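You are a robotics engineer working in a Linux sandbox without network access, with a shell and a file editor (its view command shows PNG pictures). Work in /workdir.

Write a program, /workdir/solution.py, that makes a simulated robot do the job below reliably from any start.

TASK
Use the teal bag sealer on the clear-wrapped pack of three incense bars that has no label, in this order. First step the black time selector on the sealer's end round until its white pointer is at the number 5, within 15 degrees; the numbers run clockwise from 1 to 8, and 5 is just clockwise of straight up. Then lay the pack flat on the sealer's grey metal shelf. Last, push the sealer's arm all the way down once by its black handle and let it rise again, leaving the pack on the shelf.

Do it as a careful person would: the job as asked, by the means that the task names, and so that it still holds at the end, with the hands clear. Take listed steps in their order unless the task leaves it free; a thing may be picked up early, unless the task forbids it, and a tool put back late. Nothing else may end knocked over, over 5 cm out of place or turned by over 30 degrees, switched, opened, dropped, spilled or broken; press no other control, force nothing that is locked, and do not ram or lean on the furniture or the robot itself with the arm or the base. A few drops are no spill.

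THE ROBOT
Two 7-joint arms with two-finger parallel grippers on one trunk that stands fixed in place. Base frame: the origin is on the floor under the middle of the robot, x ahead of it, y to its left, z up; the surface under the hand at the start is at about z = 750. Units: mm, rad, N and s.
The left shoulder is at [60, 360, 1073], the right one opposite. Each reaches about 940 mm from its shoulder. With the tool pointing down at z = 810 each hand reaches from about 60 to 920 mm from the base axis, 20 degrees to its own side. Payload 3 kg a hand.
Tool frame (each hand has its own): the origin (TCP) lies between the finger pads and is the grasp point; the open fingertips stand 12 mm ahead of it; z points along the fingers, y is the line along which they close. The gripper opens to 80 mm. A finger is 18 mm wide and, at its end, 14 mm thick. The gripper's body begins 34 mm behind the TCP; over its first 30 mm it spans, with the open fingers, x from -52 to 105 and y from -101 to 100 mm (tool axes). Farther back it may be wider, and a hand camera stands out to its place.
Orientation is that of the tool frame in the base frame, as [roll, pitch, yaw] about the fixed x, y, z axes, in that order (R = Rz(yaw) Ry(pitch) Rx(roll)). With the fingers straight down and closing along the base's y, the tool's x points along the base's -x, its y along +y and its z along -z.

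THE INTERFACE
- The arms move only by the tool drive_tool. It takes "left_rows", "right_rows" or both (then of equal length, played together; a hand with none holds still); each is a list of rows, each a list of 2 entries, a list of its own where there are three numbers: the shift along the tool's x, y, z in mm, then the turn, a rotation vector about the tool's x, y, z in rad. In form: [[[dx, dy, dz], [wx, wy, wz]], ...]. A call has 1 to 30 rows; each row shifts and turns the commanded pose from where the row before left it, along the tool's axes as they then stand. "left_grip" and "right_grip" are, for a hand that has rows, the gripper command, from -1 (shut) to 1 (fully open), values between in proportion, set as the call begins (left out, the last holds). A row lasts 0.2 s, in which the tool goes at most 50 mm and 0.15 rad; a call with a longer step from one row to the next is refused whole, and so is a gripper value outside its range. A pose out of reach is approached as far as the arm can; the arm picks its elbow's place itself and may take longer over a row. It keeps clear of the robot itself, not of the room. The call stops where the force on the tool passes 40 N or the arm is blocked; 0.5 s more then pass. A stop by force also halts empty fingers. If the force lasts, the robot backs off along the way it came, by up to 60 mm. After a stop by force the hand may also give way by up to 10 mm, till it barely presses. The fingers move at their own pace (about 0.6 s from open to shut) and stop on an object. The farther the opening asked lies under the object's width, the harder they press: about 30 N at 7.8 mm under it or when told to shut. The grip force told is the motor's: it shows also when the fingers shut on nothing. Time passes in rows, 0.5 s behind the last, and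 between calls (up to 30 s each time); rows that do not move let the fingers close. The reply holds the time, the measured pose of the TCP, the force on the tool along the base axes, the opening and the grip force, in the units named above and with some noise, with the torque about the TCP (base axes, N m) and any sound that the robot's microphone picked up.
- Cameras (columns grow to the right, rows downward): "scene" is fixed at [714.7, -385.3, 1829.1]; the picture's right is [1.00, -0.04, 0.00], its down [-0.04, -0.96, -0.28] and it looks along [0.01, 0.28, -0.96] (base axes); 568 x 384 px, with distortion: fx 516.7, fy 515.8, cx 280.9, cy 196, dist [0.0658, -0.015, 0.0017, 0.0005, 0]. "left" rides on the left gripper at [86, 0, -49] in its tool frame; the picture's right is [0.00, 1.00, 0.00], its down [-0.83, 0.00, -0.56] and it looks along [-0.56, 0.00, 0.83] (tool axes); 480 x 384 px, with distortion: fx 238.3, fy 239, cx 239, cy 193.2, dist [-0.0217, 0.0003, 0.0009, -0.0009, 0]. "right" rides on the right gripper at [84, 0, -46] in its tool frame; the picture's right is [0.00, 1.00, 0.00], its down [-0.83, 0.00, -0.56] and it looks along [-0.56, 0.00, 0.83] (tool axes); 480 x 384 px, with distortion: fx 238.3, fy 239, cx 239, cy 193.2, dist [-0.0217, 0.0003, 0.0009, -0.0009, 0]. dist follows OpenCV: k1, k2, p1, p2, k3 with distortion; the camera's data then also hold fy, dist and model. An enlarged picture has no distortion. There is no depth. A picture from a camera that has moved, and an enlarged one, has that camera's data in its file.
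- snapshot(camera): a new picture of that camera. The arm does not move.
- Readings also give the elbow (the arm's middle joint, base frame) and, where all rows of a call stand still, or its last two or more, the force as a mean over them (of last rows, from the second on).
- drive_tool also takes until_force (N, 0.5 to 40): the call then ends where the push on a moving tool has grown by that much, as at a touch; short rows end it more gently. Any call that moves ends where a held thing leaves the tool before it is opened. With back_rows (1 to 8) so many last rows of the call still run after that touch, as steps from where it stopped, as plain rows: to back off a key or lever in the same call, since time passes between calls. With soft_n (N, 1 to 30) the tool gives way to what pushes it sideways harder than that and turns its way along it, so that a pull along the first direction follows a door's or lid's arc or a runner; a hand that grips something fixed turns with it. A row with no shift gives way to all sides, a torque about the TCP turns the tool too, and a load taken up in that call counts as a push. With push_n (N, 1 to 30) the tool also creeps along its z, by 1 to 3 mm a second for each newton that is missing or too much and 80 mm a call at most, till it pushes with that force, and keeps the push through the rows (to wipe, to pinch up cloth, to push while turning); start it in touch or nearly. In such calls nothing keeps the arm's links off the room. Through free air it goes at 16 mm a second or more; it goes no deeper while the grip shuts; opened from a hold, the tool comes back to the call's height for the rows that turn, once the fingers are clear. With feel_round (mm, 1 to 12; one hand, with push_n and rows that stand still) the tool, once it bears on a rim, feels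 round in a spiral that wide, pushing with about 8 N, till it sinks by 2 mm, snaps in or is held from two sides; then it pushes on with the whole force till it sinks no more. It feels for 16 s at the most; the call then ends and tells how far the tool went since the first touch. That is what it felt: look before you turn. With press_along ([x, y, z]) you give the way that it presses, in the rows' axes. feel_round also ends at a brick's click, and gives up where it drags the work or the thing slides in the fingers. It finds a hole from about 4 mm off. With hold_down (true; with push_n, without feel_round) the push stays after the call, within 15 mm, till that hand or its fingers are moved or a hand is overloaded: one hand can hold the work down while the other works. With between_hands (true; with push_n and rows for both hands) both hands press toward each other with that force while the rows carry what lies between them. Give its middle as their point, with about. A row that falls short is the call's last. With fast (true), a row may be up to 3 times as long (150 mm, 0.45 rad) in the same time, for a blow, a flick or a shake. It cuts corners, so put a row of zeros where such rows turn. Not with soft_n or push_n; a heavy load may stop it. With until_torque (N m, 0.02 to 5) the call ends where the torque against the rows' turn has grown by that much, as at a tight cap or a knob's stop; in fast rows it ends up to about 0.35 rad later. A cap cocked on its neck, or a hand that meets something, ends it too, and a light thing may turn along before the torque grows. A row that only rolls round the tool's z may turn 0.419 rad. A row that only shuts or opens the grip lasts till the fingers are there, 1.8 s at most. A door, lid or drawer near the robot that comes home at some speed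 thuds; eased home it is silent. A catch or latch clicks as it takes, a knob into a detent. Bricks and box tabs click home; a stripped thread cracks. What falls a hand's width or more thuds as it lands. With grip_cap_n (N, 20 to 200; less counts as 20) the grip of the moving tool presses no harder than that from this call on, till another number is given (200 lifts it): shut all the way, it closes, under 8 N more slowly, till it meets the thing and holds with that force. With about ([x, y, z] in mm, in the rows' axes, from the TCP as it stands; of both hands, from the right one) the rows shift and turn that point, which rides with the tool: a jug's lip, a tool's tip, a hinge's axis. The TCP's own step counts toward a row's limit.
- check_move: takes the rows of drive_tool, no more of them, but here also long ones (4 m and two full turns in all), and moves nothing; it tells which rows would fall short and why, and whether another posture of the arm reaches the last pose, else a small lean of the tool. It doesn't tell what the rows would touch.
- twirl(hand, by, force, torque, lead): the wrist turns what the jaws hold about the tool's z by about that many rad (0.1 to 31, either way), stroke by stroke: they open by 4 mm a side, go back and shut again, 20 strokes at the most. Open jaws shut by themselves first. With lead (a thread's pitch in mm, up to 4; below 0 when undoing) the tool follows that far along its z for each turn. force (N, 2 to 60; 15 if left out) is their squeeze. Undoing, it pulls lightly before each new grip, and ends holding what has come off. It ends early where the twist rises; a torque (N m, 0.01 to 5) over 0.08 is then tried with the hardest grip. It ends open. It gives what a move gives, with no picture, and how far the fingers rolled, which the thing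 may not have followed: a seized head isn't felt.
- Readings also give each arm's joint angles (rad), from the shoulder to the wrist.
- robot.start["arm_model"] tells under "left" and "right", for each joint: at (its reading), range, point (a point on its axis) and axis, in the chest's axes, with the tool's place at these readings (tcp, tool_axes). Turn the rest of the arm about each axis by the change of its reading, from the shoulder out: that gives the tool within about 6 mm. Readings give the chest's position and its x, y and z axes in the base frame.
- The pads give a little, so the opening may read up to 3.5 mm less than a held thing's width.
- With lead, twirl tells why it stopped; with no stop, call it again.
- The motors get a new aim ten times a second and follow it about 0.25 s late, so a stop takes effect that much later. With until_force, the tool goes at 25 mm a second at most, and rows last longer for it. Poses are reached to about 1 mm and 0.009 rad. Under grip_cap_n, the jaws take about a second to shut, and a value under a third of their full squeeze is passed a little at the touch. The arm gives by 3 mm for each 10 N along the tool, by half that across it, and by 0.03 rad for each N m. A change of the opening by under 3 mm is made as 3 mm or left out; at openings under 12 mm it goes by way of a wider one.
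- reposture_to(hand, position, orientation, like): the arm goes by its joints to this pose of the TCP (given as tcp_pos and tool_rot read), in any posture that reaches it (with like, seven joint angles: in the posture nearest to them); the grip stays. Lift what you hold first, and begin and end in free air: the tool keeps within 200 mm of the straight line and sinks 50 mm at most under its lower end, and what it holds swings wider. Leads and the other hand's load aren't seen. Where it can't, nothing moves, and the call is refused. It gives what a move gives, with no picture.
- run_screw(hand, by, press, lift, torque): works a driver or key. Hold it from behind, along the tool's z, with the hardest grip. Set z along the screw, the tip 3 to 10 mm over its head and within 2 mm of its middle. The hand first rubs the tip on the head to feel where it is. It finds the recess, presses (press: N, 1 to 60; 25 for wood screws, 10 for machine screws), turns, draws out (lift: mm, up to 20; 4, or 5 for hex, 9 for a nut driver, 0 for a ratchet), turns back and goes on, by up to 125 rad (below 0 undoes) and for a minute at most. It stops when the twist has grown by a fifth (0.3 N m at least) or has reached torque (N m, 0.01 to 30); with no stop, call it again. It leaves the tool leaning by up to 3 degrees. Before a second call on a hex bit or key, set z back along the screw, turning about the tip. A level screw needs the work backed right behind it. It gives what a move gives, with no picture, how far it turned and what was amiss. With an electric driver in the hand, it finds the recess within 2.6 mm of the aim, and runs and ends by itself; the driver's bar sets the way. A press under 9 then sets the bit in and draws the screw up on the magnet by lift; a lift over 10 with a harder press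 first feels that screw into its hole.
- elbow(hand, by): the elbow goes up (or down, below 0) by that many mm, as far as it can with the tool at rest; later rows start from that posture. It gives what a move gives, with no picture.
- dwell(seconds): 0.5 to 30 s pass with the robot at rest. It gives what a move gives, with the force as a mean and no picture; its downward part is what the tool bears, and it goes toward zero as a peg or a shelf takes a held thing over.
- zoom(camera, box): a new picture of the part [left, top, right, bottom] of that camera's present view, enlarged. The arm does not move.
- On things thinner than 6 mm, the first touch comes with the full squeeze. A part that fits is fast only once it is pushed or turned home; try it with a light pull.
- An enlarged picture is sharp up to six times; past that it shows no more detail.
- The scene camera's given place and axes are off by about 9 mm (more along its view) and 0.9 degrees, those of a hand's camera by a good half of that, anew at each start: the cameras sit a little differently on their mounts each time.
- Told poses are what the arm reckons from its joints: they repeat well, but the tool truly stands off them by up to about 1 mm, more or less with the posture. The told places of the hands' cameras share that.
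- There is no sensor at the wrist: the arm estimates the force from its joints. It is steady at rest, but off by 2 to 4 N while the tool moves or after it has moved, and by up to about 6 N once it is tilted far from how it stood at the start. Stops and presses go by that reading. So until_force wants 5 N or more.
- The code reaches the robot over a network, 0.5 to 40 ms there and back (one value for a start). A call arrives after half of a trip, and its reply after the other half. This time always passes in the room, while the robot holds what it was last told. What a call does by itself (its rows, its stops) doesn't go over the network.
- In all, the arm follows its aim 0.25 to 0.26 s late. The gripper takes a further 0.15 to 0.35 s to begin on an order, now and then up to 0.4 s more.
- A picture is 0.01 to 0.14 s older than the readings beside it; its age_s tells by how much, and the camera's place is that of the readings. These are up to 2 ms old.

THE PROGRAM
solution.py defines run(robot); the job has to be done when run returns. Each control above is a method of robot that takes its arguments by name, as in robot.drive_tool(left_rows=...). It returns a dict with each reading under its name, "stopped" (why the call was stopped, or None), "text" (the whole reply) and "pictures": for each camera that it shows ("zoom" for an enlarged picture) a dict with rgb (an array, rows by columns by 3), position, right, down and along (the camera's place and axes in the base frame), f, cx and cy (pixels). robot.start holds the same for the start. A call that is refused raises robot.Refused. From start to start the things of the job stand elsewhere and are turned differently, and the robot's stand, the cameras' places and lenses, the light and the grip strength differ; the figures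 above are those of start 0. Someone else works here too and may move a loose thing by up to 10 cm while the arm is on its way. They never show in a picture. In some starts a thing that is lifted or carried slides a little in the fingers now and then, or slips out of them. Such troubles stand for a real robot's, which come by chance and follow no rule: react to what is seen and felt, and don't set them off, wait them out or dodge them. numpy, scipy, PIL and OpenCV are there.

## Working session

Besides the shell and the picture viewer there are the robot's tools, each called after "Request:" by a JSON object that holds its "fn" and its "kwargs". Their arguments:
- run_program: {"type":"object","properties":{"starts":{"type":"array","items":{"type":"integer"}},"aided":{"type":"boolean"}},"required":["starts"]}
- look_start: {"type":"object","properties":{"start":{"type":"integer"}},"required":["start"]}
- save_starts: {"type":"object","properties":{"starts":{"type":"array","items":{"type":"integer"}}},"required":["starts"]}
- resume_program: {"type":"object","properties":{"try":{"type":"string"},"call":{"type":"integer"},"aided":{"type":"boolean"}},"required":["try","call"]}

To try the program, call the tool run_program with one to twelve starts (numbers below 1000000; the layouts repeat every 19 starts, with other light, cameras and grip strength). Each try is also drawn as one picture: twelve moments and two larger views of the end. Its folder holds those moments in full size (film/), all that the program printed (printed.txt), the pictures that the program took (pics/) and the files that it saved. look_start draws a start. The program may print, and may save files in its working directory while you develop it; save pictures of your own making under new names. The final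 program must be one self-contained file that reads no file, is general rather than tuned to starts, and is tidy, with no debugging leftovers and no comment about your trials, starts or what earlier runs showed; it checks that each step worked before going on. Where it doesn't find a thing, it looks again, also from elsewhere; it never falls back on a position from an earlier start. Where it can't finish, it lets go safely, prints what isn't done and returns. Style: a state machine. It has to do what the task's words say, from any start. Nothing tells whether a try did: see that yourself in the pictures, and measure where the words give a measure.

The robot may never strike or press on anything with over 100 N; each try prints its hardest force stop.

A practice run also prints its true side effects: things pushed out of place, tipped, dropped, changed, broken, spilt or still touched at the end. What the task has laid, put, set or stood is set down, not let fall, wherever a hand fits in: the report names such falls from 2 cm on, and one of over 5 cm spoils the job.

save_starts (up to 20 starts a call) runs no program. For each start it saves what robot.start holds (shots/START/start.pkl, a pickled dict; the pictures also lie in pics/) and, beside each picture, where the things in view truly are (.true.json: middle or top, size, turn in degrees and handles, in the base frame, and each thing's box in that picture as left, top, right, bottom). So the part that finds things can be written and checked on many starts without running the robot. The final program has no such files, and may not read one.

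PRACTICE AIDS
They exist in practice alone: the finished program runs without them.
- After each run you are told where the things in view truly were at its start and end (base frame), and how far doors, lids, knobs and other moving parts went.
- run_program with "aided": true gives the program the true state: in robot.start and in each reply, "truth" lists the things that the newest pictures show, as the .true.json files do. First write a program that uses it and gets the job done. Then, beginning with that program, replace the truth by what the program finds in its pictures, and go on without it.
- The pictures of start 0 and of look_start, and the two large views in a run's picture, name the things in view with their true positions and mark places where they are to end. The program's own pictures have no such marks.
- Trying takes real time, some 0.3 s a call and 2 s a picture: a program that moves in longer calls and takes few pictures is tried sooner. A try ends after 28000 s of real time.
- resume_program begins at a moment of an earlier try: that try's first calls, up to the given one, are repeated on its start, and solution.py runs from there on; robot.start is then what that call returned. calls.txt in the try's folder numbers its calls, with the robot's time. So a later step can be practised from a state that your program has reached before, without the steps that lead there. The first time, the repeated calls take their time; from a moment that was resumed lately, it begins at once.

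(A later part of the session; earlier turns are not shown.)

Request:
{"fn": "run_program", "kwargs": {"starts": [3010,3011,3012,3013,3014,3015,3016,3017,3018,3019,3020,3021]}}

```text
start 3010: the program ran to its end; ended at 201 s after 104 calls; force stops 0; side effects: none; picture: runs/027_start3010/film.png
truly, at the start (base frame, mm): sealer time dial middle [542.0, -310.0, 783.0], turned to 38.6 degrees (shut 0.0, open 270.0); unlabelled incense pack middle [538.0, 66.0, 756.0], turned 6.0 degrees; sealer shelf top [685.0, -205.0, 812.0], turned -90.0 degrees; sealer arm middle [704.0, -310.0, 917.0], turned to -0.0 degrees (shut 0.0, open 30.0); pino label slip middle [727.0, 142.0, 763.0], its own corners [[704.0, 160.0, 763.0], [703.0, 126.0, 763.0], [751.0, 124.0, 763.0], [752.0, 158.0, 763.0]], 100% lying open; pino incense bar middle [710.0, 135.0, 756.0], turned -92.0 degrees; pino incense bar middle [709.0, 151.0, 756.0], turned -92.0 degrees; pino label slip middle [747.0, 82.0, 762.0], its own corners [[724.0, 98.0, 762.0], [723.0, 66.0, 762.0], [771.0, 66.0, 762.0], [772.0, 98.0, 762.0]], 100% lying open; pino incense bar middle [729.0, 90.0, 756.0], turned -91.0 degrees; pino incense bar middle [730.0, 75.0, 756.0], turned -91.0 degrees; dusty pino bag middle [742.0, 142.0, 757.0]; dusty pino bag middle [763.0, 82.0, 757.0]; pino incense bar middle [733.0, 205.0, 756.0], turned -87.0 degrees; pino incense bar middle [730.0, 222.0, 756.0], turned -87.0 degrees; pino label slip middle [762.0, 215.0, 762.0], its own corners [[737.0, 231.0, 762.0], [739.0, 197.0, 762.0], [787.0, 199.0, 762.0], [785.0, 233.0, 762.0]], 100% lying open; dusty pino bag middle [769.0, 215.0, 757.0]
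truly, at the end (base frame, mm): sealer time dial middle [542.0, -311.0, 783.0], turned to 155.9 degrees (shut 0.0, open 270.0); unlabelled incense pack middle [688.0, -176.0, 818.0], turned 45.0 degrees; sealer shelf top [685.0, -206.0, 812.0], turned -90.0 degrees; sealer arm middle [704.0, -311.0, 917.0], turned to -0.0 degrees (shut 0.0, open 30.0); new cellophane bag middle [438.0, -75.0, 750.0]; new cellophane bag middle [438.0, -155.0, 750.0]; packing tape roll middle [387.0, 129.0, 774.0], turned -90.0 degrees
truly, parts that move: sealer time dial turns from 0 (shut) to 270 (open) degrees: 38.6 at the start, 38.6 to 160.6 on the way, 155.9 at the end; sealer arm turns from 0 (shut) to 30 (open) degrees: -0 at the start, -0 to 30 on the way, -0 at the end
Done.

start 3011: the program ran to its end; ended at 202 s after 101 calls; force stops 0; side effects: none; picture: runs/027_start3011/film.png
truly, at the start (base frame, mm): sealer time dial middle [542.0, -310.0, 783.0], turned to 38.6 degrees (shut 0.0, open 270.0); unlabelled incense pack middle [399.0, 10.0, 756.0], turned -79.0 degrees; sealer shelf top [685.0, -205.0, 812.0], turned -90.0 degrees; sealer arm middle [704.0, -310.0, 917.0], turned to -0.0 degrees (shut 0.0, open 30.0)
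truly, at the end (base frame, mm): sealer time dial middle [542.0, -311.0, 783.0], turned to 158.1 degrees (shut 0.0, open 270.0); unlabelled incense pack middle [686.0, -155.0, 818.0], turned -75.0 degrees; sealer shelf top [685.0, -205.0, 812.0], turned -90.0 degrees; sealer arm middle [704.0, -310.0, 917.0], turned to -0.0 degrees (shut 0.0, open 30.0); new cellophane bag middle [438.0, -75.0, 750.0]; new cellophane bag middle [438.0, -155.0, 750.0]; packing tape roll middle [387.0, 129.0, 774.0], turned -90.0 degrees
truly, parts that move: sealer time dial turns from 0 (shut) to 270 (open) degrees: 38.6 at the start, 38.6 to 158.1 on the way, 158.1 at the end; sealer arm turns from 0 (shut) to 30 (open) degrees: -0 at the start, -0 to 30 on the way, -0 at the end
Done.

start 3012: the program ran to its end; ended at 219 s after 121 calls; force stops 0; side effects: none; picture: runs/027_start3012/film.png
truly, at the start (base frame, mm): sealer time dial middle [542.0, -310.0, 783.0], turned to 38.6 degrees (shut 0.0, open 270.0); unlabelled incense pack middle [466.0, 30.0, 756.0], turned 95.0 degrees; sealer shelf top [685.0, -205.0, 812.0], turned -90.0 degrees; sealer arm middle [704.0, -310.0, 917.0], turned to -0.0 degrees (shut 0.0, open 30.0); pino label slip middle [748.0, 82.0, 762.0], its own corners [[724.0, 98.0, 762.0], [723.0, 66.0, 762.0], [771.0, 65.0, 762.0], [772.0, 97.0, 762.0]], 100% lying open; pino incense bar middle [730.0, 75.0, 756.0], turned -91.0 degrees; pino incense bar middle [729.0, 89.0, 756.0], turned -91.0 degrees; pino label slip middle [727.0, 142.0, 763.0], its own corners [[704.0, 160.0, 763.0], [703.0, 126.0, 763.0], [751.0, 124.0, 763.0], [752.0, 158.0, 763.0]], 100% lying open; pino incense bar middle [710.0, 135.0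, 756.0], turned -92.0 degrees; dusty pino bag middle [763.0, 82.0, 757.0]; pino incense bar middle [709.0, 151.0, 756.0], turned -92.0 degrees; dusty pino bag middle [742.0, 141.0, 757.0]
truly, at the end (base frame, mm): sealer time dial middle [542.0, -310.0, 783.0], turned to 154.2 degrees (shut 0.0, open 270.0); unlabelled incense pack middle [687.0, -174.0, 818.0], turned -105.0 degrees; sealer shelf top [685.0, -205.0, 812.0], turned -90.0 degrees; sealer arm middle [704.0, -310.0, 917.0], turned to -0.0 degrees (shut 0.0, open 30.0); new cellophane bag middle [438.0, -75.0, 750.0]; new cellophane bag middle [438.0, -155.0, 750.0]; packing tape roll middle [387.0, 129.0, 774.0], turned -90.0 degrees
truly, parts that move: sealer time dial turns from 0 (shut) to 270 (open) degrees: 38.6 at the start, 38.6 to 154.2 on the way, 154.2 at the end; sealer arm turns from 0 (shut) to 30 (open) degrees: -0 at the start, -0 to 30 on the way, -0 at the end
carry: the right hand was stopped: stopped in row 5 (right hand): the held thing left the tool; the commanded pose is now the measured one
carry: the right hand was stopped: stopped in row 9 (right hand): the held thing left the tool; the commanded pose is now the measured one
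Done.

start 3013: the program ran to its end; ended at 189 s after 99 calls; force stops 0; side effects: none; picture: runs/027_start3013/film.png
truly, at the start (base frame, mm): sealer time dial middle [692.0, -360.0, 783.0], turned to 38.6 degrees (shut 0.0, open 270.0); unlabelled incense pack middle [669.0, -6.0, 756.0], turned 36.0 degrees; sealer shelf top [835.0, -255.0, 812.0], turned -90.0 degrees; sealer arm middle [854.0, -360.0, 917.0], turned to -0.0 degrees (shut 0.0, open 30.0); packing tape roll middle [537.0, 79.0, 774.0], turned -90.0 degrees
truly, at the end (base frame, mm): sealer time dial middle [692.0, -362.0, 783.0], turned to 154.1 degrees (shut 0.0, open 270.0); unlabelled incense pack middle [831.0, -224.0, 818.0], turned 45.0 degrees; sealer shelf top [834.0, -256.0, 812.0], turned -90.0 degrees; sealer arm middle [854.0, -361.0, 917.0], turned to -0.0 degrees (shut 0.0, open 30.0); new cellophane bag middle [588.0, -125.0, 750.0]; new cellophane bag middle [588.0, -205.0, 750.0]; packing tape roll middle [537.0, 79.0, 774.0], turned -90.0 degrees
truly, parts that move: sealer time dial turns from 0 (shut) to 270 (open) degrees: 38.6 at the start, 38.6 to 159.1 on the way, 154.1 at the end; sealer arm turns from 0 (shut) to 30 (open) degrees: -0 at the start, -0 to 30 on the way, -0 at the end
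Done.

start 3014: the program ran to its end; ended at 163 s after 86 calls; force stops 0; side effects: none; picture: runs/027_start3014/film.png
truly, at the start (base frame, mm): sealer time dial middle [642.0, -310.0, 783.0], turned to 38.6 degrees (shut 0.0, open 270.0); unlabelled incense pack middle [597.0, 10.0, 756.0], turned -94.0 degrees; sealer shelf top [785.0, -205.0, 812.0], turned -90.0 degrees; sealer arm middle [804.0, -310.0, 917.0], turned to -0.0 degrees (shut 0.0, open 30.0); packing tape roll middle [487.0, 129.0, 774.0], turned -90.0 degrees
truly, at the end (base frame, mm): sealer time dial middle [642.0, -311.0, 783.0], turned to 155.5 degrees (shut 0.0, open 270.0); unlabelled incense pack middle [786.0, -172.0, 818.0], turned -60.0 degrees; sealer shelf top [785.0, -205.0, 812.0], turned -90.0 degrees; sealer arm middle [804.0, -310.0, 917.0], turned to -0.0 degrees (shut 0.0, open 30.0); new cellophane bag middle [538.0, -75.0, 750.0]; new cellophane bag middle [538.0, -155.0, 750.0]; packing tape roll middle [487.0, 129.0, 774.0], turned -90.0 degrees
truly, parts that move: sealer time dial turns from 0 (shut) to 270 (open) degrees: 38.6 at the start, 38.6 to 155.5 on the way, 155.5 at the end; sealer arm turns from 0 (shut) to 30 (open) degrees: -0 at the start, -0 to 30 on the way, -0 at the end
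Done.

start 3015: the program ran to its end; ended at 167 s after 87 calls; force stops 0; side effects: none; picture: runs/027_start3015/film.png
truly, at the start (base frame, mm): sealer time dial middle [692.0, -360.0, 783.0], turned to 38.6 degrees (shut 0.0, open 270.0); unlabelled incense pack middle [655.0, 26.0, 756.0], turned 4.0 degrees; sealer shelf top [835.0, -255.0, 812.0], turned -90.0 degrees; sealer arm middle [854.0, -360.0, 917.0], turned to -0.0 degrees (shut 0.0, open 30.0)
truly, at the end (base frame, mm): sealer time dial middle [692.0, -360.0, 783.0], turned to 153.7 degrees (shut 0.0, open 270.0); unlabelled incense pack middle [835.0, -222.0, 818.0], turned -105.0 degrees; sealer shelf top [835.0, -255.0, 812.0], turned -90.0 degrees; sealer arm middle [854.0, -360.0, 917.0], turned to -0.0 degrees (shut 0.0, open 30.0); new cellophane bag middle [588.0, -125.0, 750.0]; new cellophane bag middle [588.0, -205.0, 750.0]; packing tape roll middle [537.0, 79.0, 774.0], turned -90.0 degrees
truly, parts that move: sealer time dial turns from 0 (shut) to 270 (open) degrees: 38.6 at the start, 38.6 to 153.7 on the way, 153.7 at the end; sealer arm turns from 0 (shut) to 30 (open) degrees: -0 at the start, -0 to 30 on the way, -0 at the end
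Done.

start 3016: the program ran to its end; ended at 202 s after 113 calls; force stops 0; side effects: none; picture: runs/027_start3016/film.png
truly, at the start (base frame, mm): sealer time dial middle [779.0, 341.0, 783.0], turned to 38.6 degrees (shut 0.0, open 270.0); unlabelled incense pack middle [538.0, 584.0, 756.0], turned -36.0 degrees; sealer shelf top [806.0, 516.0, 812.0], turned -45.0 degrees; sealer arm middle [894.0, 455.0, 917.0], turned to -0.0 degrees (shut 0.0, open 30.0); packing tape roll middle [359.0, 542.0, 774.0], turned -45.0 degrees
truly, at the end (base frame, mm): sealer time dial middle [779.0, 341.0, 783.0], turned to 151.2 degrees (shut 0.0, open 270.0); unlabelled incense pack middle [788.0, 541.0, 818.0], turned -60.0 degrees; sealer shelf top [806.0, 516.0, 812.0], turned -45.0 degrees; sealer arm middle [894.0, 455.0, 917.0], turned to -0.0 degrees (shut 0.0, open 30.0); new cellophane bag middle [539.0, 433.0, 750.0]; new cellophane bag middle [596.0, 377.0, 750.0]; packing tape roll middle [359.0, 542.0, 774.0], turned -45.0 degrees
truly, parts that move: sealer time dial turns from 0 (shut) to 270 (open) degrees: 38.6 at the start, 36.7 to 151.2 on the way, 151.2 at the end; sealer arm turns from 0 (shut) to 30 (open) degrees: -0 at the start, -0 to 30 on the way, -0 at the end
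carry: the left hand was stopped: stopped in row 8 (left hand): the held thing left the tool; the commanded pose is now the measured one
Done.

start 3017: the program ran to its end; ended at 186 s after 96 calls; force stops 0; side effects: none; picture: runs/027_start3017/film.png
truly, at the start (base frame, mm): sealer time dial middle [642.0, -310.0, 783.0], turned to 38.6 degrees (shut 0.0, open 270.0); unlabelled incense pack middle [596.0, 79.0, 756.0], turned -15.0 degrees; sealer shelf top [785.0, -205.0, 812.0], turned -90.0 degrees; sealer arm middle [804.0, -310.0, 917.0], turned to -0.0 degrees (shut 0.0, open 30.0)
truly, at the end (base frame, mm): sealer time dial middle [642.0, -312.0, 783.0], turned to 157.7 degrees (shut 0.0, open 270.0); unlabelled incense pack middle [787.0, -174.0, 818.0], turned -105.0 degrees; sealer shelf top [784.0, -206.0, 812.0], turned -90.0 degrees; sealer arm middle [804.0, -311.0, 917.0], turned to -0.0 degrees (shut 0.0, open 30.0); new cellophane bag middle [538.0, -75.0, 750.0]; new cellophane bag middle [538.0, -155.0, 750.0]; packing tape roll middle [487.0, 129.0, 774.0], turned -90.0 degrees
truly, parts that move: sealer time dial turns from 0 (shut) to 270 (open) degrees: 38.6 at the start, 38.6 to 157.7 on the way, 157.7 at the end; sealer arm turns from 0 (shut) to 30 (open) degrees: -0 at the start, -0 to 30 on the way, -0 at the end
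pick: the pack isn't where it was
Done.

start 3018: the program ran to its end; ended at 163 s after 86 calls; force stops 0; side effects: none; picture: runs/027_start3018/film.png
truly, at the start (base frame, mm): sealer time dial middle [542.0, -310.0, 783.0], turned to 38.6 degrees (shut 0.0, open 270.0); unlabelled incense pack middle [536.0, 32.0, 756.0], turned 60.0 degrees; sealer shelf top [685.0, -205.0, 812.0], turned -90.0 degrees; sealer arm middle [704.0, -310.0, 917.0], turned to -0.0 degrees (shut 0.0, open 30.0)
truly, at the end (base frame, mm): sealer time dial middle [542.0, -310.0, 783.0], turned to 154.5 degrees (shut 0.0, open 270.0); unlabelled incense pack middle [687.0, -176.0, 818.0], turned 45.0 degrees; sealer shelf top [685.0, -205.0, 812.0], turned -90.0 degrees; sealer arm middle [704.0, -310.0, 917.0], turned to -0.0 degrees (shut 0.0, open 30.0); new cellophane bag middle [438.0, -75.0, 750.0]; new cellophane bag middle [438.0, -155.0, 750.0]; packing tape roll middle [387.0, 129.0, 774.0], turned -90.0 degrees
truly, parts that move: sealer time dial turns from 0 (shut) to 270 (open) degrees: 38.6 at the start, 38.6 to 154.5 on the way, 154.5 at the end; sealer arm turns from 0 (shut) to 30 (open) degrees: -0 at the start, -0 to 30 on the way, -0 at the end
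Done.

start 3019: the program ran to its end; ended at 166 s after 84 calls; force stops 0; side effects: none; picture: runs/027_start3019/film.png
truly, at the start (base frame, mm): sealer time dial middle [542.0, -310.0, 783.0], turned to 38.6 degrees (shut 0.0, open 270.0); unlabelled incense pack middle [527.0, 74.0, 756.0], turned 48.0 degrees; sealer shelf top [685.0, -205.0, 812.0], turned -90.0 degrees; sealer arm middle [704.0, -310.0, 917.0], turned to -0.0 degrees (shut 0.0, open 30.0)
truly, at the end (base frame, mm): sealer time dial middle [542.0, -310.0, 783.0], turned to 153.9 degrees (shut 0.0, open 270.0); unlabelled incense pack middle [684.0, -153.0, 818.0], turned 75.0 degrees; sealer shelf top [685.0, -205.0, 812.0], turned -90.0 degrees; sealer arm middle [704.0, -310.0, 917.0], turned to -0.0 degrees (shut 0.0, open 30.0); new cellophane bag middle [438.0, -75.0, 750.0]; new cellophane bag middle [438.0, -155.0, 750.0]; packing tape roll middle [387.0, 129.0, 774.0], turned -90.0 degrees
truly, parts that move: sealer time dial turns from 0 (shut) to 270 (open) degrees: 38.6 at the start, 38.6 to 153.9 on the way, 153.9 at the end; sealer arm turns from 0 (shut) to 30 (open) degrees: -0 at the start, -0 to 30 on the way, -0 at the end
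Done.

start 3020: the program ran to its end; ended at 167 s after 90 calls; force stops 0; side effects: none; picture: runs/027_start3020/film.png
truly, at the start (base frame, mm): sealer time dial middle [742.0, -360.0, 783.0], turned to 38.6 degrees (shut 0.0, open 270.0); unlabelled incense pack middle [652.0, -55.0, 756.0], turned 89.0 degrees; sealer shelf top [885.0, -255.0, 812.0], turned -90.0 degrees; sealer arm middle [904.0, -360.0, 917.0], turned to -0.0 degrees (shut 0.0, open 30.0); packing tape roll middle [587.0, 79.0, 774.0], turned -90.0 degrees
truly, at the end (base frame, mm): sealer time dial middle [742.0, -361.0, 783.0], turned to 156.8 degrees (shut 0.0, open 270.0); unlabelled incense pack middle [846.0, -227.0, 818.0], turned 0.0 degrees; sealer shelf top [885.0, -256.0, 812.0], turned -90.0 degrees; sealer arm middle [904.0, -361.0, 917.0], turned to -0.0 degrees (shut 0.0, open 30.0); new cellophane bag middle [638.0, -125.0, 750.0]; new cellophane bag middle [638.0, -205.0, 750.0]; packing tape roll middle [587.0, 79.0, 774.0], turned -90.0 degrees
truly, parts that move: sealer time dial turns from 0 (shut) to 270 (open) degrees: 38.6 at the start, 38.6 to 156.8 on the way, 156.8 at the end; sealer arm turns from 0 (shut) to 30 (open) degrees: -0 at the start, -0 to 30 on the way, -0 at the end
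Done.

start 3021: the program ran to its end; ended at 167 s after 87 calls; force stops 0; side effects: none; picture: runs/027_start3021/film.png
truly, at the start (base frame, mm): sealer time dial middle [742.0, -310.0, 783.0], turned to 38.6 degrees (shut 0.0, open 270.0); unlabelled incense pack middle [743.0, 15.0, 756.0], turned 84.0 degrees; sealer shelf top [885.0, -205.0, 812.0], turned -90.0 degrees; sealer arm middle [904.0, -310.0, 917.0], turned to -0.0 degrees (shut 0.0, open 30.0)
truly, at the end (base frame, mm): sealer time dial middle [742.0, -310.0, 783.0], turned to 154.7 degrees (shut 0.0, open 270.0); unlabelled incense pack middle [827.0, -174.0, 818.0], turned 0.0 degrees; sealer shelf top [885.0, -205.0, 812.0], turned -90.0 degrees; sealer arm middle [904.0, -310.0, 917.0], turned to -0.0 degrees (shut 0.0, open 30.0); new cellophane bag middle [638.0, -75.0, 750.0]; new cellophane bag middle [638.0, -155.0, 750.0]; packing tape roll middle [587.0, 129.0, 774.0], turned -90.0 degrees
truly, parts that move: sealer time dial turns from 0 (shut) to 270 (open) degrees: 38.6 at the start, 38.6 to 154.7 on the way, 154.7 at the end; sealer arm turns from 0 (shut) to 30 (open) degrees: -0 at the start, -0 to 30 on the way, -0 at the end
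Done.
```

```bash
cd /workdir; python3 - <<'EOF'
import cv2, glob, numpy as np
ims=[]
for n in range(3010,3022):
    z=sorted(glob.glob(f'runs/027_start{n}/pics/*_zoom.png'))[-1]; r=sorted(f for f in glob.glob(f'runs/027_start{n}/pics/*.png') if 'zoom' not in f)[-1]
    a=cv2.resize(cv2.imread(z),(240,192),interpolation=cv2.INTER_AREA); b=cv2.resize(cv2.imread(r),(240,192),interpolation=cv2.INTER_AREA)
    cv2.putText(a,str(n),(4,16),0,0.55,(0,255,255),1)
    ims.append(np.hstack([a,b]))
cv2.imwrite('dev/ends.png',np.vstack([np.hstack(ims[i:i+3]) for i in range(0,12,3)]))
EOF
```

```text
(no output)
```

View /workdir/dev/ends.png

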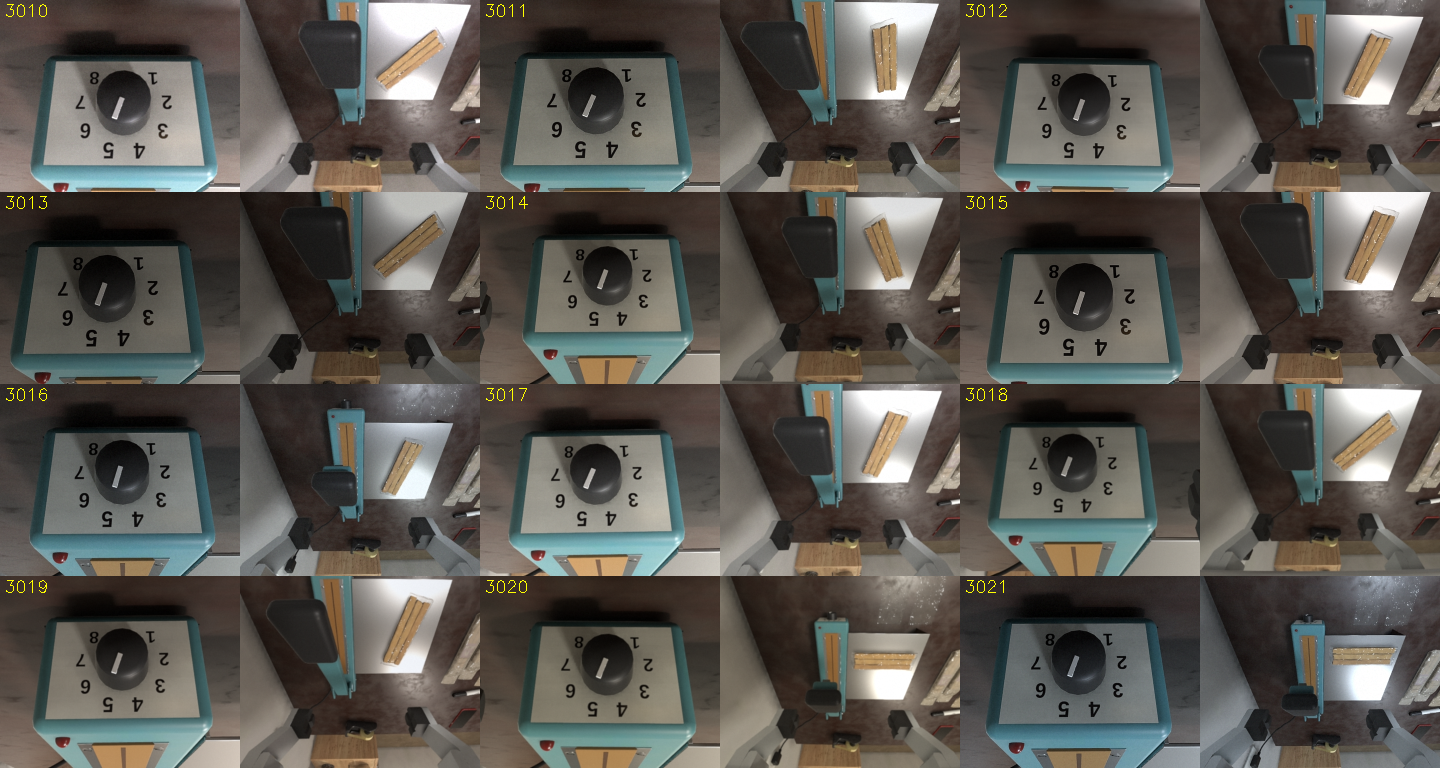

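View /workdir/runs/027_start3012/film.png

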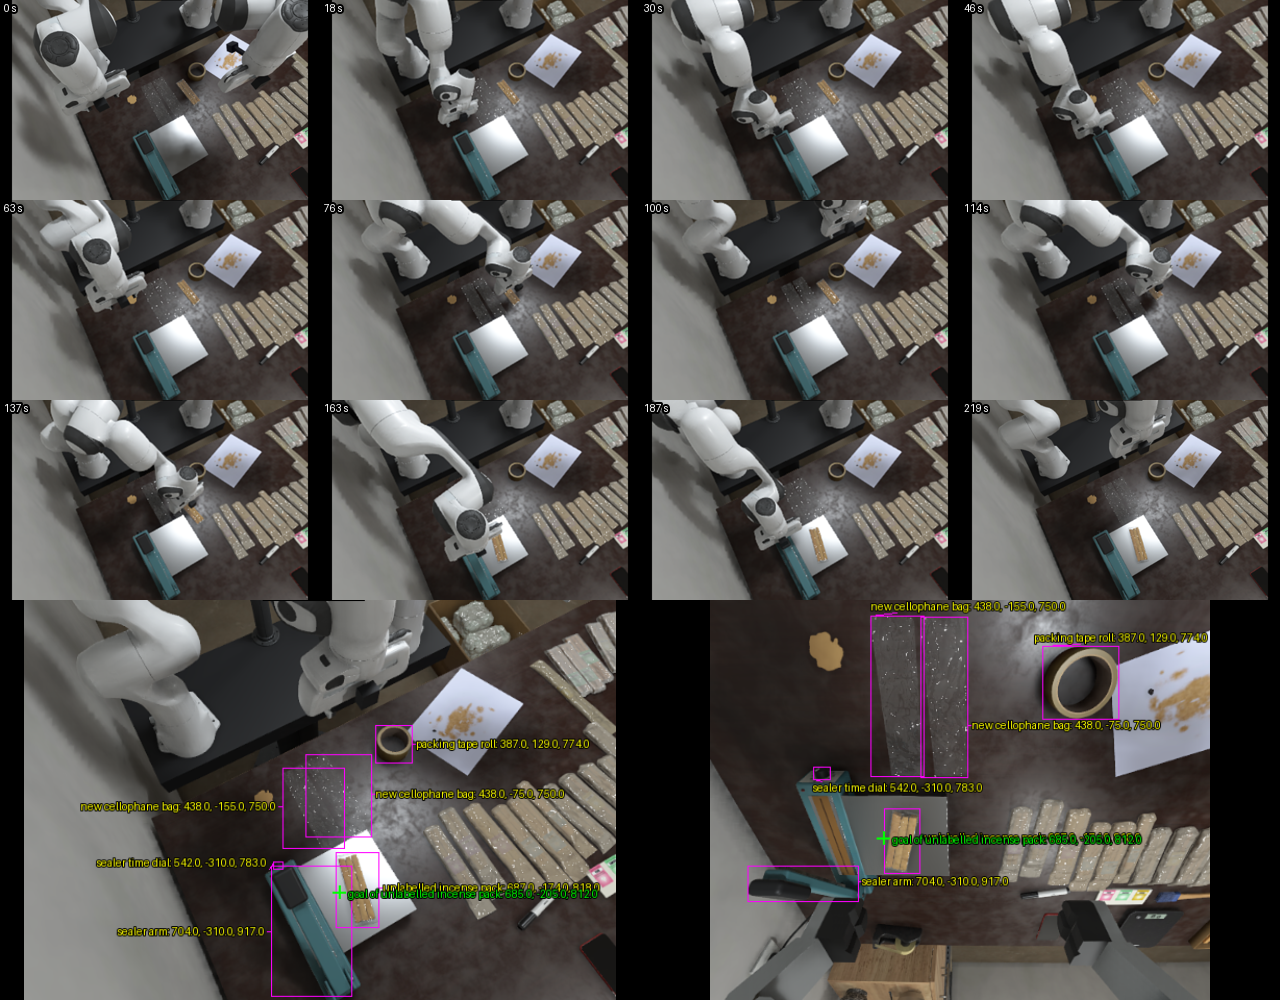

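Request:
{"fn": "run_program", "kwargs": {"starts": [3022,3023,3024,3025,3026,3027,3028,4018,4023,4015,4016,4013]}}

```text
start 3022: the program ran to its end; ended at 165 s after 87 calls; force stops 0; side effects: none; picture: runs/028_start3022/film.png
truly, at the start (base frame, mm): sealer time dial middle [692.0, -310.0, 783.0], turned to 38.6 degrees (shut 0.0, open 270.0); unlabelled incense pack middle [721.0, 3.0, 756.0], turned 91.0 degrees; sealer shelf top [835.0, -205.0, 812.0], turned -90.0 degrees; sealer arm middle [854.0, -310.0, 917.0], turned to -0.0 degrees (shut 0.0, open 30.0)
truly, at the end (base frame, mm): sealer time dial middle [692.0, -311.0, 783.0], turned to 156.2 degrees (shut 0.0, open 270.0); unlabelled incense pack middle [839.0, -174.0, 818.0], turned 75.0 degrees; sealer shelf top [835.0, -206.0, 812.0], turned -90.0 degrees; sealer arm middle [854.0, -311.0, 917.0], turned to -0.0 degrees (shut 0.0, open 30.0); new cellophane bag middle [588.0, -75.0, 750.0]; new cellophane bag middle [588.0, -155.0, 750.0]; packing tape roll middle [537.0, 129.0, 774.0], turned -90.0 degrees
truly, parts that move: sealer time dial turns from 0 (shut) to 270 (open) degrees: 38.6 at the start, 38.6 to 156.2 on the way, 156.2 at the end; sealer arm turns from 0 (shut) to 30 (open) degrees: -0 at the start, -0 to 30 on the way, -0 at the end
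Done.

start 3023: the program ran to its end; ended at 168 s after 89 calls; force stops 0; side effects: none; picture: runs/028_start3023/film.png
truly, at the start (base frame, mm): sealer time dial middle [742.0, -310.0, 783.0], turned to 38.6 degrees (shut 0.0, open 270.0); unlabelled incense pack middle [700.0, 21.0, 756.0], turned -105.0 degrees; sealer shelf top [885.0, -205.0, 812.0], turned -90.0 degrees; sealer arm middle [904.0, -310.0, 917.0], turned to -0.0 degrees (shut 0.0, open 30.0)
truly, at the end (base frame, mm): sealer time dial middle [742.0, -310.0, 783.0], turned to 153.9 degrees (shut 0.0, open 270.0); unlabelled incense pack middle [825.0, -172.0, 818.0], turned 180.0 degrees; sealer shelf top [885.0, -205.0, 812.0], turned -90.0 degrees; sealer arm middle [904.0, -310.0, 917.0], turned to -0.0 degrees (shut 0.0, open 30.0); new cellophane bag middle [638.0, -75.0, 750.0]; new cellophane bag middle [638.0, -155.0, 750.0]; packing tape roll middle [587.0, 129.0, 774.0], turned -90.0 degrees
truly, parts that move: sealer time dial turns from 0 (shut) to 270 (open) degrees: 38.6 at the start, 38.6 to 153.9 on the way, 153.9 at the end; sealer arm turns from 0 (shut) to 30 (open) degrees: -0 at the start, -0 to 30 on the way, -0 at the end
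Done.

start 3024: the program ran to its end; ended at 167 s after 88 calls; force stops 0; side effects: none; picture: runs/028_start3024/film.png
truly, at the start (base frame, mm): sealer time dial middle [642.0, -310.0, 783.0], turned to 38.6 degrees (shut 0.0, open 270.0); unlabelled incense pack middle [585.0, 47.0, 756.0], turned 3.0 degrees; sealer shelf top [785.0, -205.0, 812.0], turned -90.0 degrees; sealer arm middle [804.0, -310.0, 917.0], turned to -0.0 degrees (shut 0.0, open 30.0)
truly, at the end (base frame, mm): sealer time dial middle [642.0, -310.0, 783.0], turned to 155.5 degrees (shut 0.0, open 270.0); unlabelled incense pack middle [785.0, -174.0, 818.0], turned -61.0 degrees; sealer shelf top [785.0, -205.0, 812.0], turned -90.0 degrees; sealer arm middle [804.0, -310.0, 917.0], turned to -0.0 degrees (shut 0.0, open 30.0); new cellophane bag middle [538.0, -75.0, 750.0]; new cellophane bag middle [538.0, -155.0, 750.0]; packing tape roll middle [487.0, 129.0, 774.0], turned -90.0 degrees
truly, parts that move: sealer time dial turns from 0 (shut) to 270 (open) degrees: 38.6 at the start, 38.6 to 155.5 on the way, 155.5 at the end; sealer arm turns from 0 (shut) to 30 (open) degrees: -0 at the start, -0 to 30 on the way, -0 at the end
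Done.

start 3025: the program ran to its end; ended at 160 s after 86 calls; force stops 0; side effects: none; picture: runs/028_start3025/film.png
truly, at the start (base frame, mm): sealer time dial middle [592.0, -360.0, 783.0], turned to 38.6 degrees (shut 0.0, open 270.0); unlabelled incense pack middle [529.0, -35.0, 756.0], turned 98.0 degrees; sealer shelf top [735.0, -255.0, 812.0], turned -90.0 degrees; sealer arm middle [754.0, -360.0, 917.0], turned to -0.0 degrees (shut 0.0, open 30.0); packing tape roll middle [437.0, 79.0, 774.0], turned -90.0 degrees
truly, at the end (base frame, mm): sealer time dial middle [592.0, -361.0, 783.0], turned to 153.1 degrees (shut 0.0, open 270.0); unlabelled incense pack middle [737.0, -223.0, 818.0], turned 104.0 degrees; sealer shelf top [735.0, -255.0, 812.0], turned -90.0 degrees; sealer arm middle [754.0, -360.0, 917.0], turned to -0.0 degrees (shut 0.0, open 30.0); new cellophane bag middle [488.0, -125.0, 750.0]; new cellophane bag middle [488.0, -205.0, 750.0]; packing tape roll middle [437.0, 79.0, 774.0], turned -90.0 degrees
truly, parts that move: sealer time dial turns from 0 (shut) to 270 (open) degrees: 38.6 at the start, 38.6 to 153.1 on the way, 153.1 at the end; sealer arm turns from 0 (shut) to 30 (open) degrees: -0 at the start, -0 to 30 on the way, -0 at the end
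Done.

start 3026: the program ran to its end; ended at 160 s after 85 calls; force stops 0; side effects: none; picture: runs/028_start3026/film.png
truly, at the start (base frame, mm): sealer time dial middle [542.0, -310.0, 783.0], turned to 38.6 degrees (shut 0.0, open 270.0); unlabelled incense pack middle [518.0, 84.0, 756.0], turned 152.0 degrees; sealer shelf top [685.0, -205.0, 812.0], turned -90.0 degrees; sealer arm middle [704.0, -310.0, 917.0], turned to -0.0 degrees (shut 0.0, open 30.0); packing tape roll middle [387.0, 129.0, 774.0], turned -90.0 degrees
truly, at the end (base frame, mm): sealer time dial middle [542.0, -311.0, 783.0], turned to 158.4 degrees (shut 0.0, open 270.0); unlabelled incense pack middle [688.0, -173.0, 818.0], turned 120.0 degrees; sealer shelf top [685.0, -206.0, 812.0], turned -90.0 degrees; sealer arm middle [704.0, -311.0, 917.0], turned to -0.0 degrees (shut 0.0, open 30.0); new cellophane bag middle [438.0, -75.0, 750.0]; new cellophane bag middle [438.0, -155.0, 750.0]; packing tape roll middle [387.0, 129.0, 774.0], turned -90.0 degrees
truly, parts that move: sealer time dial turns from 0 (shut) to 270 (open) degrees: 38.6 at the start, 38.6 to 158.4 on the way, 158.4 at the end; sealer arm turns from 0 (shut) to 30 (open) degrees: -0 at the start, -0 to 30 on the way, -0 at the end
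Done.

start 3027: the program ran to its end; ended at 216 s after 114 calls; force stops 0; side effects: none; picture: runs/028_start3027/film.png
truly, at the start (base frame, mm): sealer time dial middle [742.0, -310.0, 783.0], turned to 38.6 degrees (shut 0.0, open 270.0); unlabelled incense pack middle [740.0, 81.0, 756.0], turned 37.0 degrees; sealer shelf top [885.0, -205.0, 812.0], turned -90.0 degrees; sealer arm middle [904.0, -310.0, 917.0], turned to -0.0 degrees (shut 0.0, open 30.0); packing tape roll middle [587.0, 129.0, 774.0], turned -90.0 degrees
truly, at the end (base frame, mm): sealer time dial middle [742.0, -312.0, 783.0], turned to 155.0 degrees (shut 0.0, open 270.0); unlabelled incense pack middle [823.0, -176.0, 818.0], turned 0.0 degrees; sealer shelf top [884.0, -206.0, 812.0], turned -90.0 degrees; sealer arm middle [904.0, -311.0, 917.0], turned to -0.0 degrees (shut 0.0, open 30.0); new cellophane bag middle [638.0, -75.0, 750.0]; new cellophane bag middle [638.0, -155.0, 750.0]; packing tape roll middle [587.0, 129.0, 774.0], turned -90.0 degrees
truly, parts that move: sealer time dial turns from 0 (shut) to 270 (open) degrees: 38.6 at the start, 38.6 to 162 on the way, 155 at the end; sealer arm turns from 0 (shut) to 30 (open) degrees: -0 at the start, -0 to 30 on the way, -0 at the end
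Done.

start 3028: the program ran to its end; ended at 181 s after 92 calls; force stops 0; side effects: none; picture: runs/028_start3028/film.png
truly, at the start (base frame, mm): sealer time dial middle [742.0, -360.0, 783.0], turned to 38.6 degrees (shut 0.0, open 270.0); unlabelled incense pack middle [753.0, 14.0, 756.0], turned 1.0 degrees; sealer shelf top [885.0, -255.0, 812.0], turned -90.0 degrees; sealer arm middle [904.0, -360.0, 917.0], turned to -0.0 degrees (shut 0.0, open 30.0); packing tape roll middle [587.0, 79.0, 774.0], turned -90.0 degrees
truly, at the end (base frame, mm): sealer time dial middle [742.0, -361.0, 783.0], turned to 155.7 degrees (shut 0.0, open 270.0); unlabelled incense pack middle [845.0, -222.0, 818.0], turned 180.0 degrees; sealer shelf top [885.0, -256.0, 812.0], turned -90.0 degrees; sealer arm middle [904.0, -360.0, 917.0], turned to -0.0 degrees (shut 0.0, open 30.0); new cellophane bag middle [638.0, -125.0, 750.0]; new cellophane bag middle [638.0, -205.0, 750.0]; packing tape roll middle [587.0, 79.0, 774.0], turned -90.0 degrees
truly, parts that move: sealer time dial turns from 0 (shut) to 270 (open) degrees: 38.6 at the start, 38.6 to 155.7 on the way, 155.7 at the end; sealer arm turns from 0 (shut) to 30 (open) degrees: -0 at the start, -0 to 30 on the way, -0 at the end
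Done.

start 4018: the program ran to its end; ended at 201 s after 103 calls; force stops 0; side effects: none; picture: runs/028_start4018/film.png
truly, at the start (base frame, mm): sealer time dial middle [542.0, -310.0, 783.0], turned to 38.6 degrees (shut 0.0, open 270.0); unlabelled incense pack middle [399.0, 9.0, 756.0], turned -79.0 degrees; sealer shelf top [685.0, -205.0, 812.0], turned -90.0 degrees; sealer arm middle [704.0, -310.0, 917.0], turned to -0.0 degrees (shut 0.0, open 30.0)
truly, at the end (base frame, mm): sealer time dial middle [542.0, -310.0, 783.0], turned to 153.9 degrees (shut 0.0, open 270.0); unlabelled incense pack middle [686.0, -173.0, 818.0], turned -60.0 degrees; sealer shelf top [685.0, -205.0, 812.0], turned -90.0 degrees; sealer arm middle [704.0, -310.0, 917.0], turned to -0.0 degrees (shut 0.0, open 30.0); new cellophane bag middle [438.0, -75.0, 750.0]; new cellophane bag middle [438.0, -155.0, 750.0]; packing tape roll middle [387.0, 129.0, 774.0], turned -90.0 degrees
truly, parts that move: sealer time dial turns from 0 (shut) to 270 (open) degrees: 38.6 at the start, 38.6 to 153.9 on the way, 153.9 at the end; sealer arm turns from 0 (shut) to 30 (open) degrees: -0 at the start, -0 to 30 on the way, -0 at the end
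Done.

start 4023: the program ran to its end; ended at 167 s after 90 calls; force stops 0; side effects: none; picture: runs/028_start4023/film.png
truly, at the start (base frame, mm): sealer time dial middle [779.0, 341.0, 783.0], turned to 38.6 degrees (shut 0.0, open 270.0); unlabelled incense pack middle [538.0, 584.0, 756.0], turned -36.0 degrees; sealer shelf top [806.0, 516.0, 812.0], turned -45.0 degrees; sealer arm middle [894.0, 455.0, 917.0], turned to -0.0 degrees (shut 0.0, open 30.0); packing tape roll middle [359.0, 542.0, 774.0], turned -45.0 degrees
truly, at the end (base frame, mm): sealer time dial middle [779.0, 341.0, 783.0], turned to 153.9 degrees (shut 0.0, open 270.0); unlabelled incense pack middle [783.0, 541.0, 818.0], turned -15.0 degrees; sealer shelf top [806.0, 516.0, 812.0], turned -45.0 degrees; sealer arm middle [894.0, 455.0, 917.0], turned to -0.0 degrees (shut 0.0, open 30.0); new cellophane bag middle [539.0, 433.0, 750.0]; new cellophane bag middle [596.0, 377.0, 750.0]; packing tape roll middle [359.0, 542.0, 774.0], turned -45.0 degrees
truly, parts that move: sealer time dial turns from 0 (shut) to 270 (open) degrees: 38.6 at the start, 38.4 to 153.9 on the way, 153.9 at the end; sealer arm turns from 0 (shut) to 30 (open) degrees: -0 at the start, -0 to 30 on the way, -0 at the end
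Done.

start 4015: the program ran to its end; ended at 192 s after 99 calls; force stops 0; side effects: none; picture: runs/028_start4015/film.png
truly, at the start (base frame, mm): sealer time dial middle [742.0, -310.0, 783.0], turned to 38.6 degrees (shut 0.0, open 270.0); unlabelled incense pack middle [740.0, 81.0, 756.0], turned 37.0 degrees; sealer shelf top [885.0, -205.0, 812.0], turned -90.0 degrees; sealer arm middle [904.0, -310.0, 917.0], turned to -0.0 degrees (shut 0.0, open 30.0)
truly, at the end (base frame, mm): sealer time dial middle [742.0, -311.0, 783.0], turned to 155.0 degrees (shut 0.0, open 270.0); unlabelled incense pack middle [827.0, -176.0, 818.0], turned 0.0 degrees; sealer shelf top [885.0, -205.0, 812.0], turned -90.0 degrees; sealer arm middle [904.0, -310.0, 917.0], turned to -0.0 degrees (shut 0.0, open 30.0); new cellophane bag middle [638.0, -75.0, 750.0]; new cellophane bag middle [638.0, -155.0, 750.0]; packing tape roll middle [587.0, 129.0, 774.0], turned -90.0 degrees
truly, parts that move: sealer time dial turns from 0 (shut) to 270 (open) degrees: 38.6 at the start, 38.6 to 155 on the way, 155 at the end; sealer arm turns from 0 (shut) to 30 (open) degrees: -0 at the start, -0 to 30 on the way, -0 at the end
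Done.

start 4016: the program ran to its end; ended at 174 s after 90 calls; force stops 0; side effects: none; picture: runs/028_start4016/film.png
truly, at the start (base frame, mm): sealer time dial middle [742.0, -360.0, 783.0], turned to 38.6 degrees (shut 0.0, open 270.0); unlabelled incense pack middle [753.0, 14.0, 756.0], turned 1.0 degrees; sealer shelf top [885.0, -255.0, 812.0], turned -90.0 degrees; sealer arm middle [904.0, -360.0, 917.0], turned to -0.0 degrees (shut 0.0, open 30.0)
truly, at the end (base frame, mm): sealer time dial middle [742.0, -361.0, 783.0], turned to 155.8 degrees (shut 0.0, open 270.0); unlabelled incense pack middle [845.0, -225.0, 818.0], turned 180.0 degrees; sealer shelf top [885.0, -255.0, 812.0], turned -90.0 degrees; sealer arm middle [904.0, -360.0, 917.0], turned to -0.0 degrees (shut 0.0, open 30.0); new cellophane bag middle [638.0, -125.0, 750.0]; new cellophane bag middle [638.0, -205.0, 750.0]; packing tape roll middle [587.0, 79.0, 774.0], turned -90.0 degrees
truly, parts that move: sealer time dial turns from 0 (shut) to 270 (open) degrees: 38.6 at the start, 38.6 to 155.8 on the way, 155.8 at the end; sealer arm turns from 0 (shut) to 30 (open) degrees: -0 at the start, -0 to 30 on the way, -0 at the end
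Done.

start 4013: the program ran to its end; ended at 181 s after 98 calls; force stops 0; side effects: none; picture: runs/028_start4013/film.png
truly, at the start (base frame, mm): sealer time dial middle [592.0, -360.0, 783.0], turned to 38.6 degrees (shut 0.0, open 270.0); unlabelled incense pack middle [529.0, -35.0, 756.0], turned 98.0 degrees; sealer shelf top [735.0, -255.0, 812.0], turned -90.0 degrees; sealer arm middle [754.0, -360.0, 917.0], turned to -0.0 degrees (shut 0.0, open 30.0)
truly, at the end (base frame, mm): sealer time dial middle [592.0, -360.0, 783.0], turned to 153.2 degrees (shut 0.0, open 270.0); unlabelled incense pack middle [738.0, -222.0, 818.0], turned 120.0 degrees; sealer shelf top [735.0, -255.0, 812.0], turned -90.0 degrees; sealer arm middle [754.0, -360.0, 917.0], turned to -0.0 degrees (shut 0.0, open 30.0); new cellophane bag middle [488.0, -125.0, 750.0]; new cellophane bag middle [488.0, -205.0, 750.0]; packing tape roll middle [437.0, 79.0, 774.0], turned -90.0 degrees
truly, parts that move: sealer time dial turns from 0 (shut) to 270 (open) degrees: 38.6 at the start, 38.6 to 153.2 on the way, 153.2 at the end; sealer arm turns from 0 (shut) to 30 (open) degrees: -0 at the start, -0 to 30 on the way, -0 at the end
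pick: the pack isn't where it was
Done.
```

```bash
cd /workdir; cmp solution.py runs/028_start4013/solution.py && cmp solution.py runs/027_start3010/solution.py && echo same; grep -nE "open\(|pickle|truth|sleep" solution.py; awk 'length>120' solution.py | wc -l; python3 - <<'EOF'
import cv2, glob, numpy as np
def small(f): return cv2.resize(cv2.imread(f),(240,192),interpolation=cv2.INTER_AREA)
ims=[]
for d in sorted(glob.glob('runs/028_start*')):
    z=sorted(glob.glob(f'{d}/pics/*_zoom.png'))[-1]; r=sorted(f for f in glob.glob(f'{d}/pics/*.png') if 'zoom' not in f)[-1]
    a=small(z); cv2.putText(a,d[-4:],(4,16),0,0.55,(0,255,255),1)
    ims.append(np.hstack([a,small(r)]))
rows=[np.hstack(ims[i:i+3]) for i in range(0,12,3)]
for d in ('runs/027_start3017','runs/028_start4013'):
    P=sorted(glob.glob(f'{d}/pics/*.png')); k=max(i for i,f in enumerate(P) if 'zoom' in f)
    row=np.hstack([small(f) for f in P[k+1:k+7]]); cv2.putText(row,d[-4:]+' looks at the pack',(4,16),0,0.55,(0,255,255),1); rows.append(row)
cv2.imwrite('dev/ends2.png',np.vstack(rows))
EOF
```

```text
same
0
```

View /workdir/dev/ends2.png

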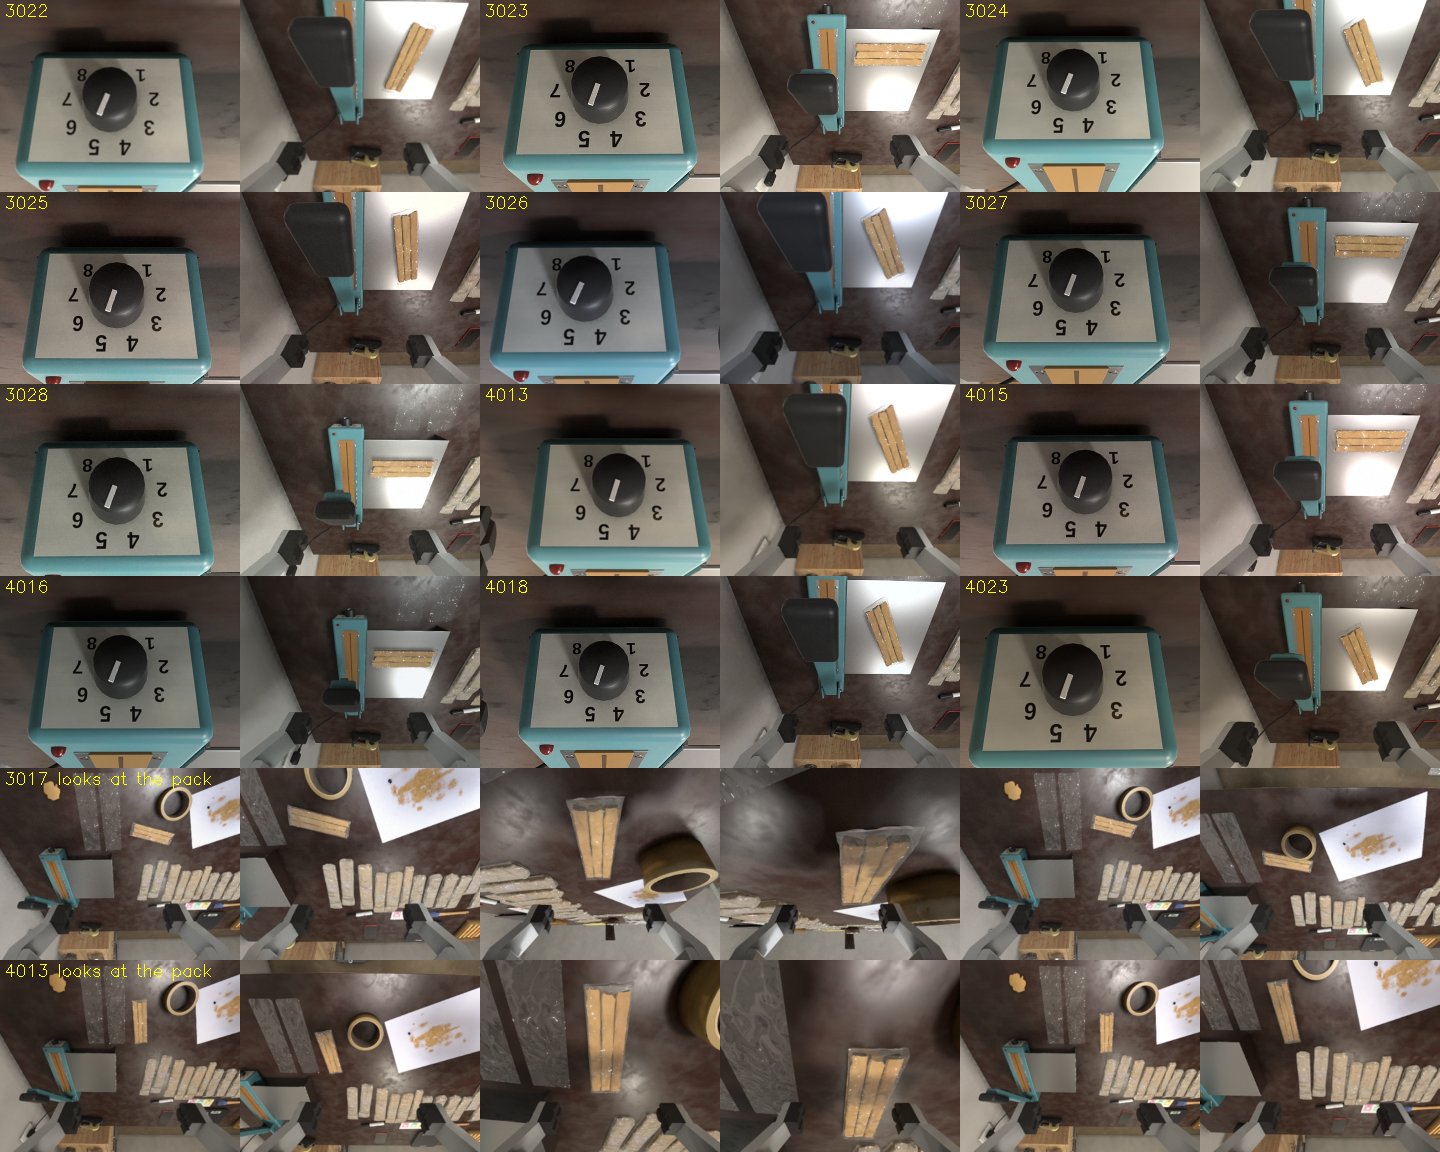

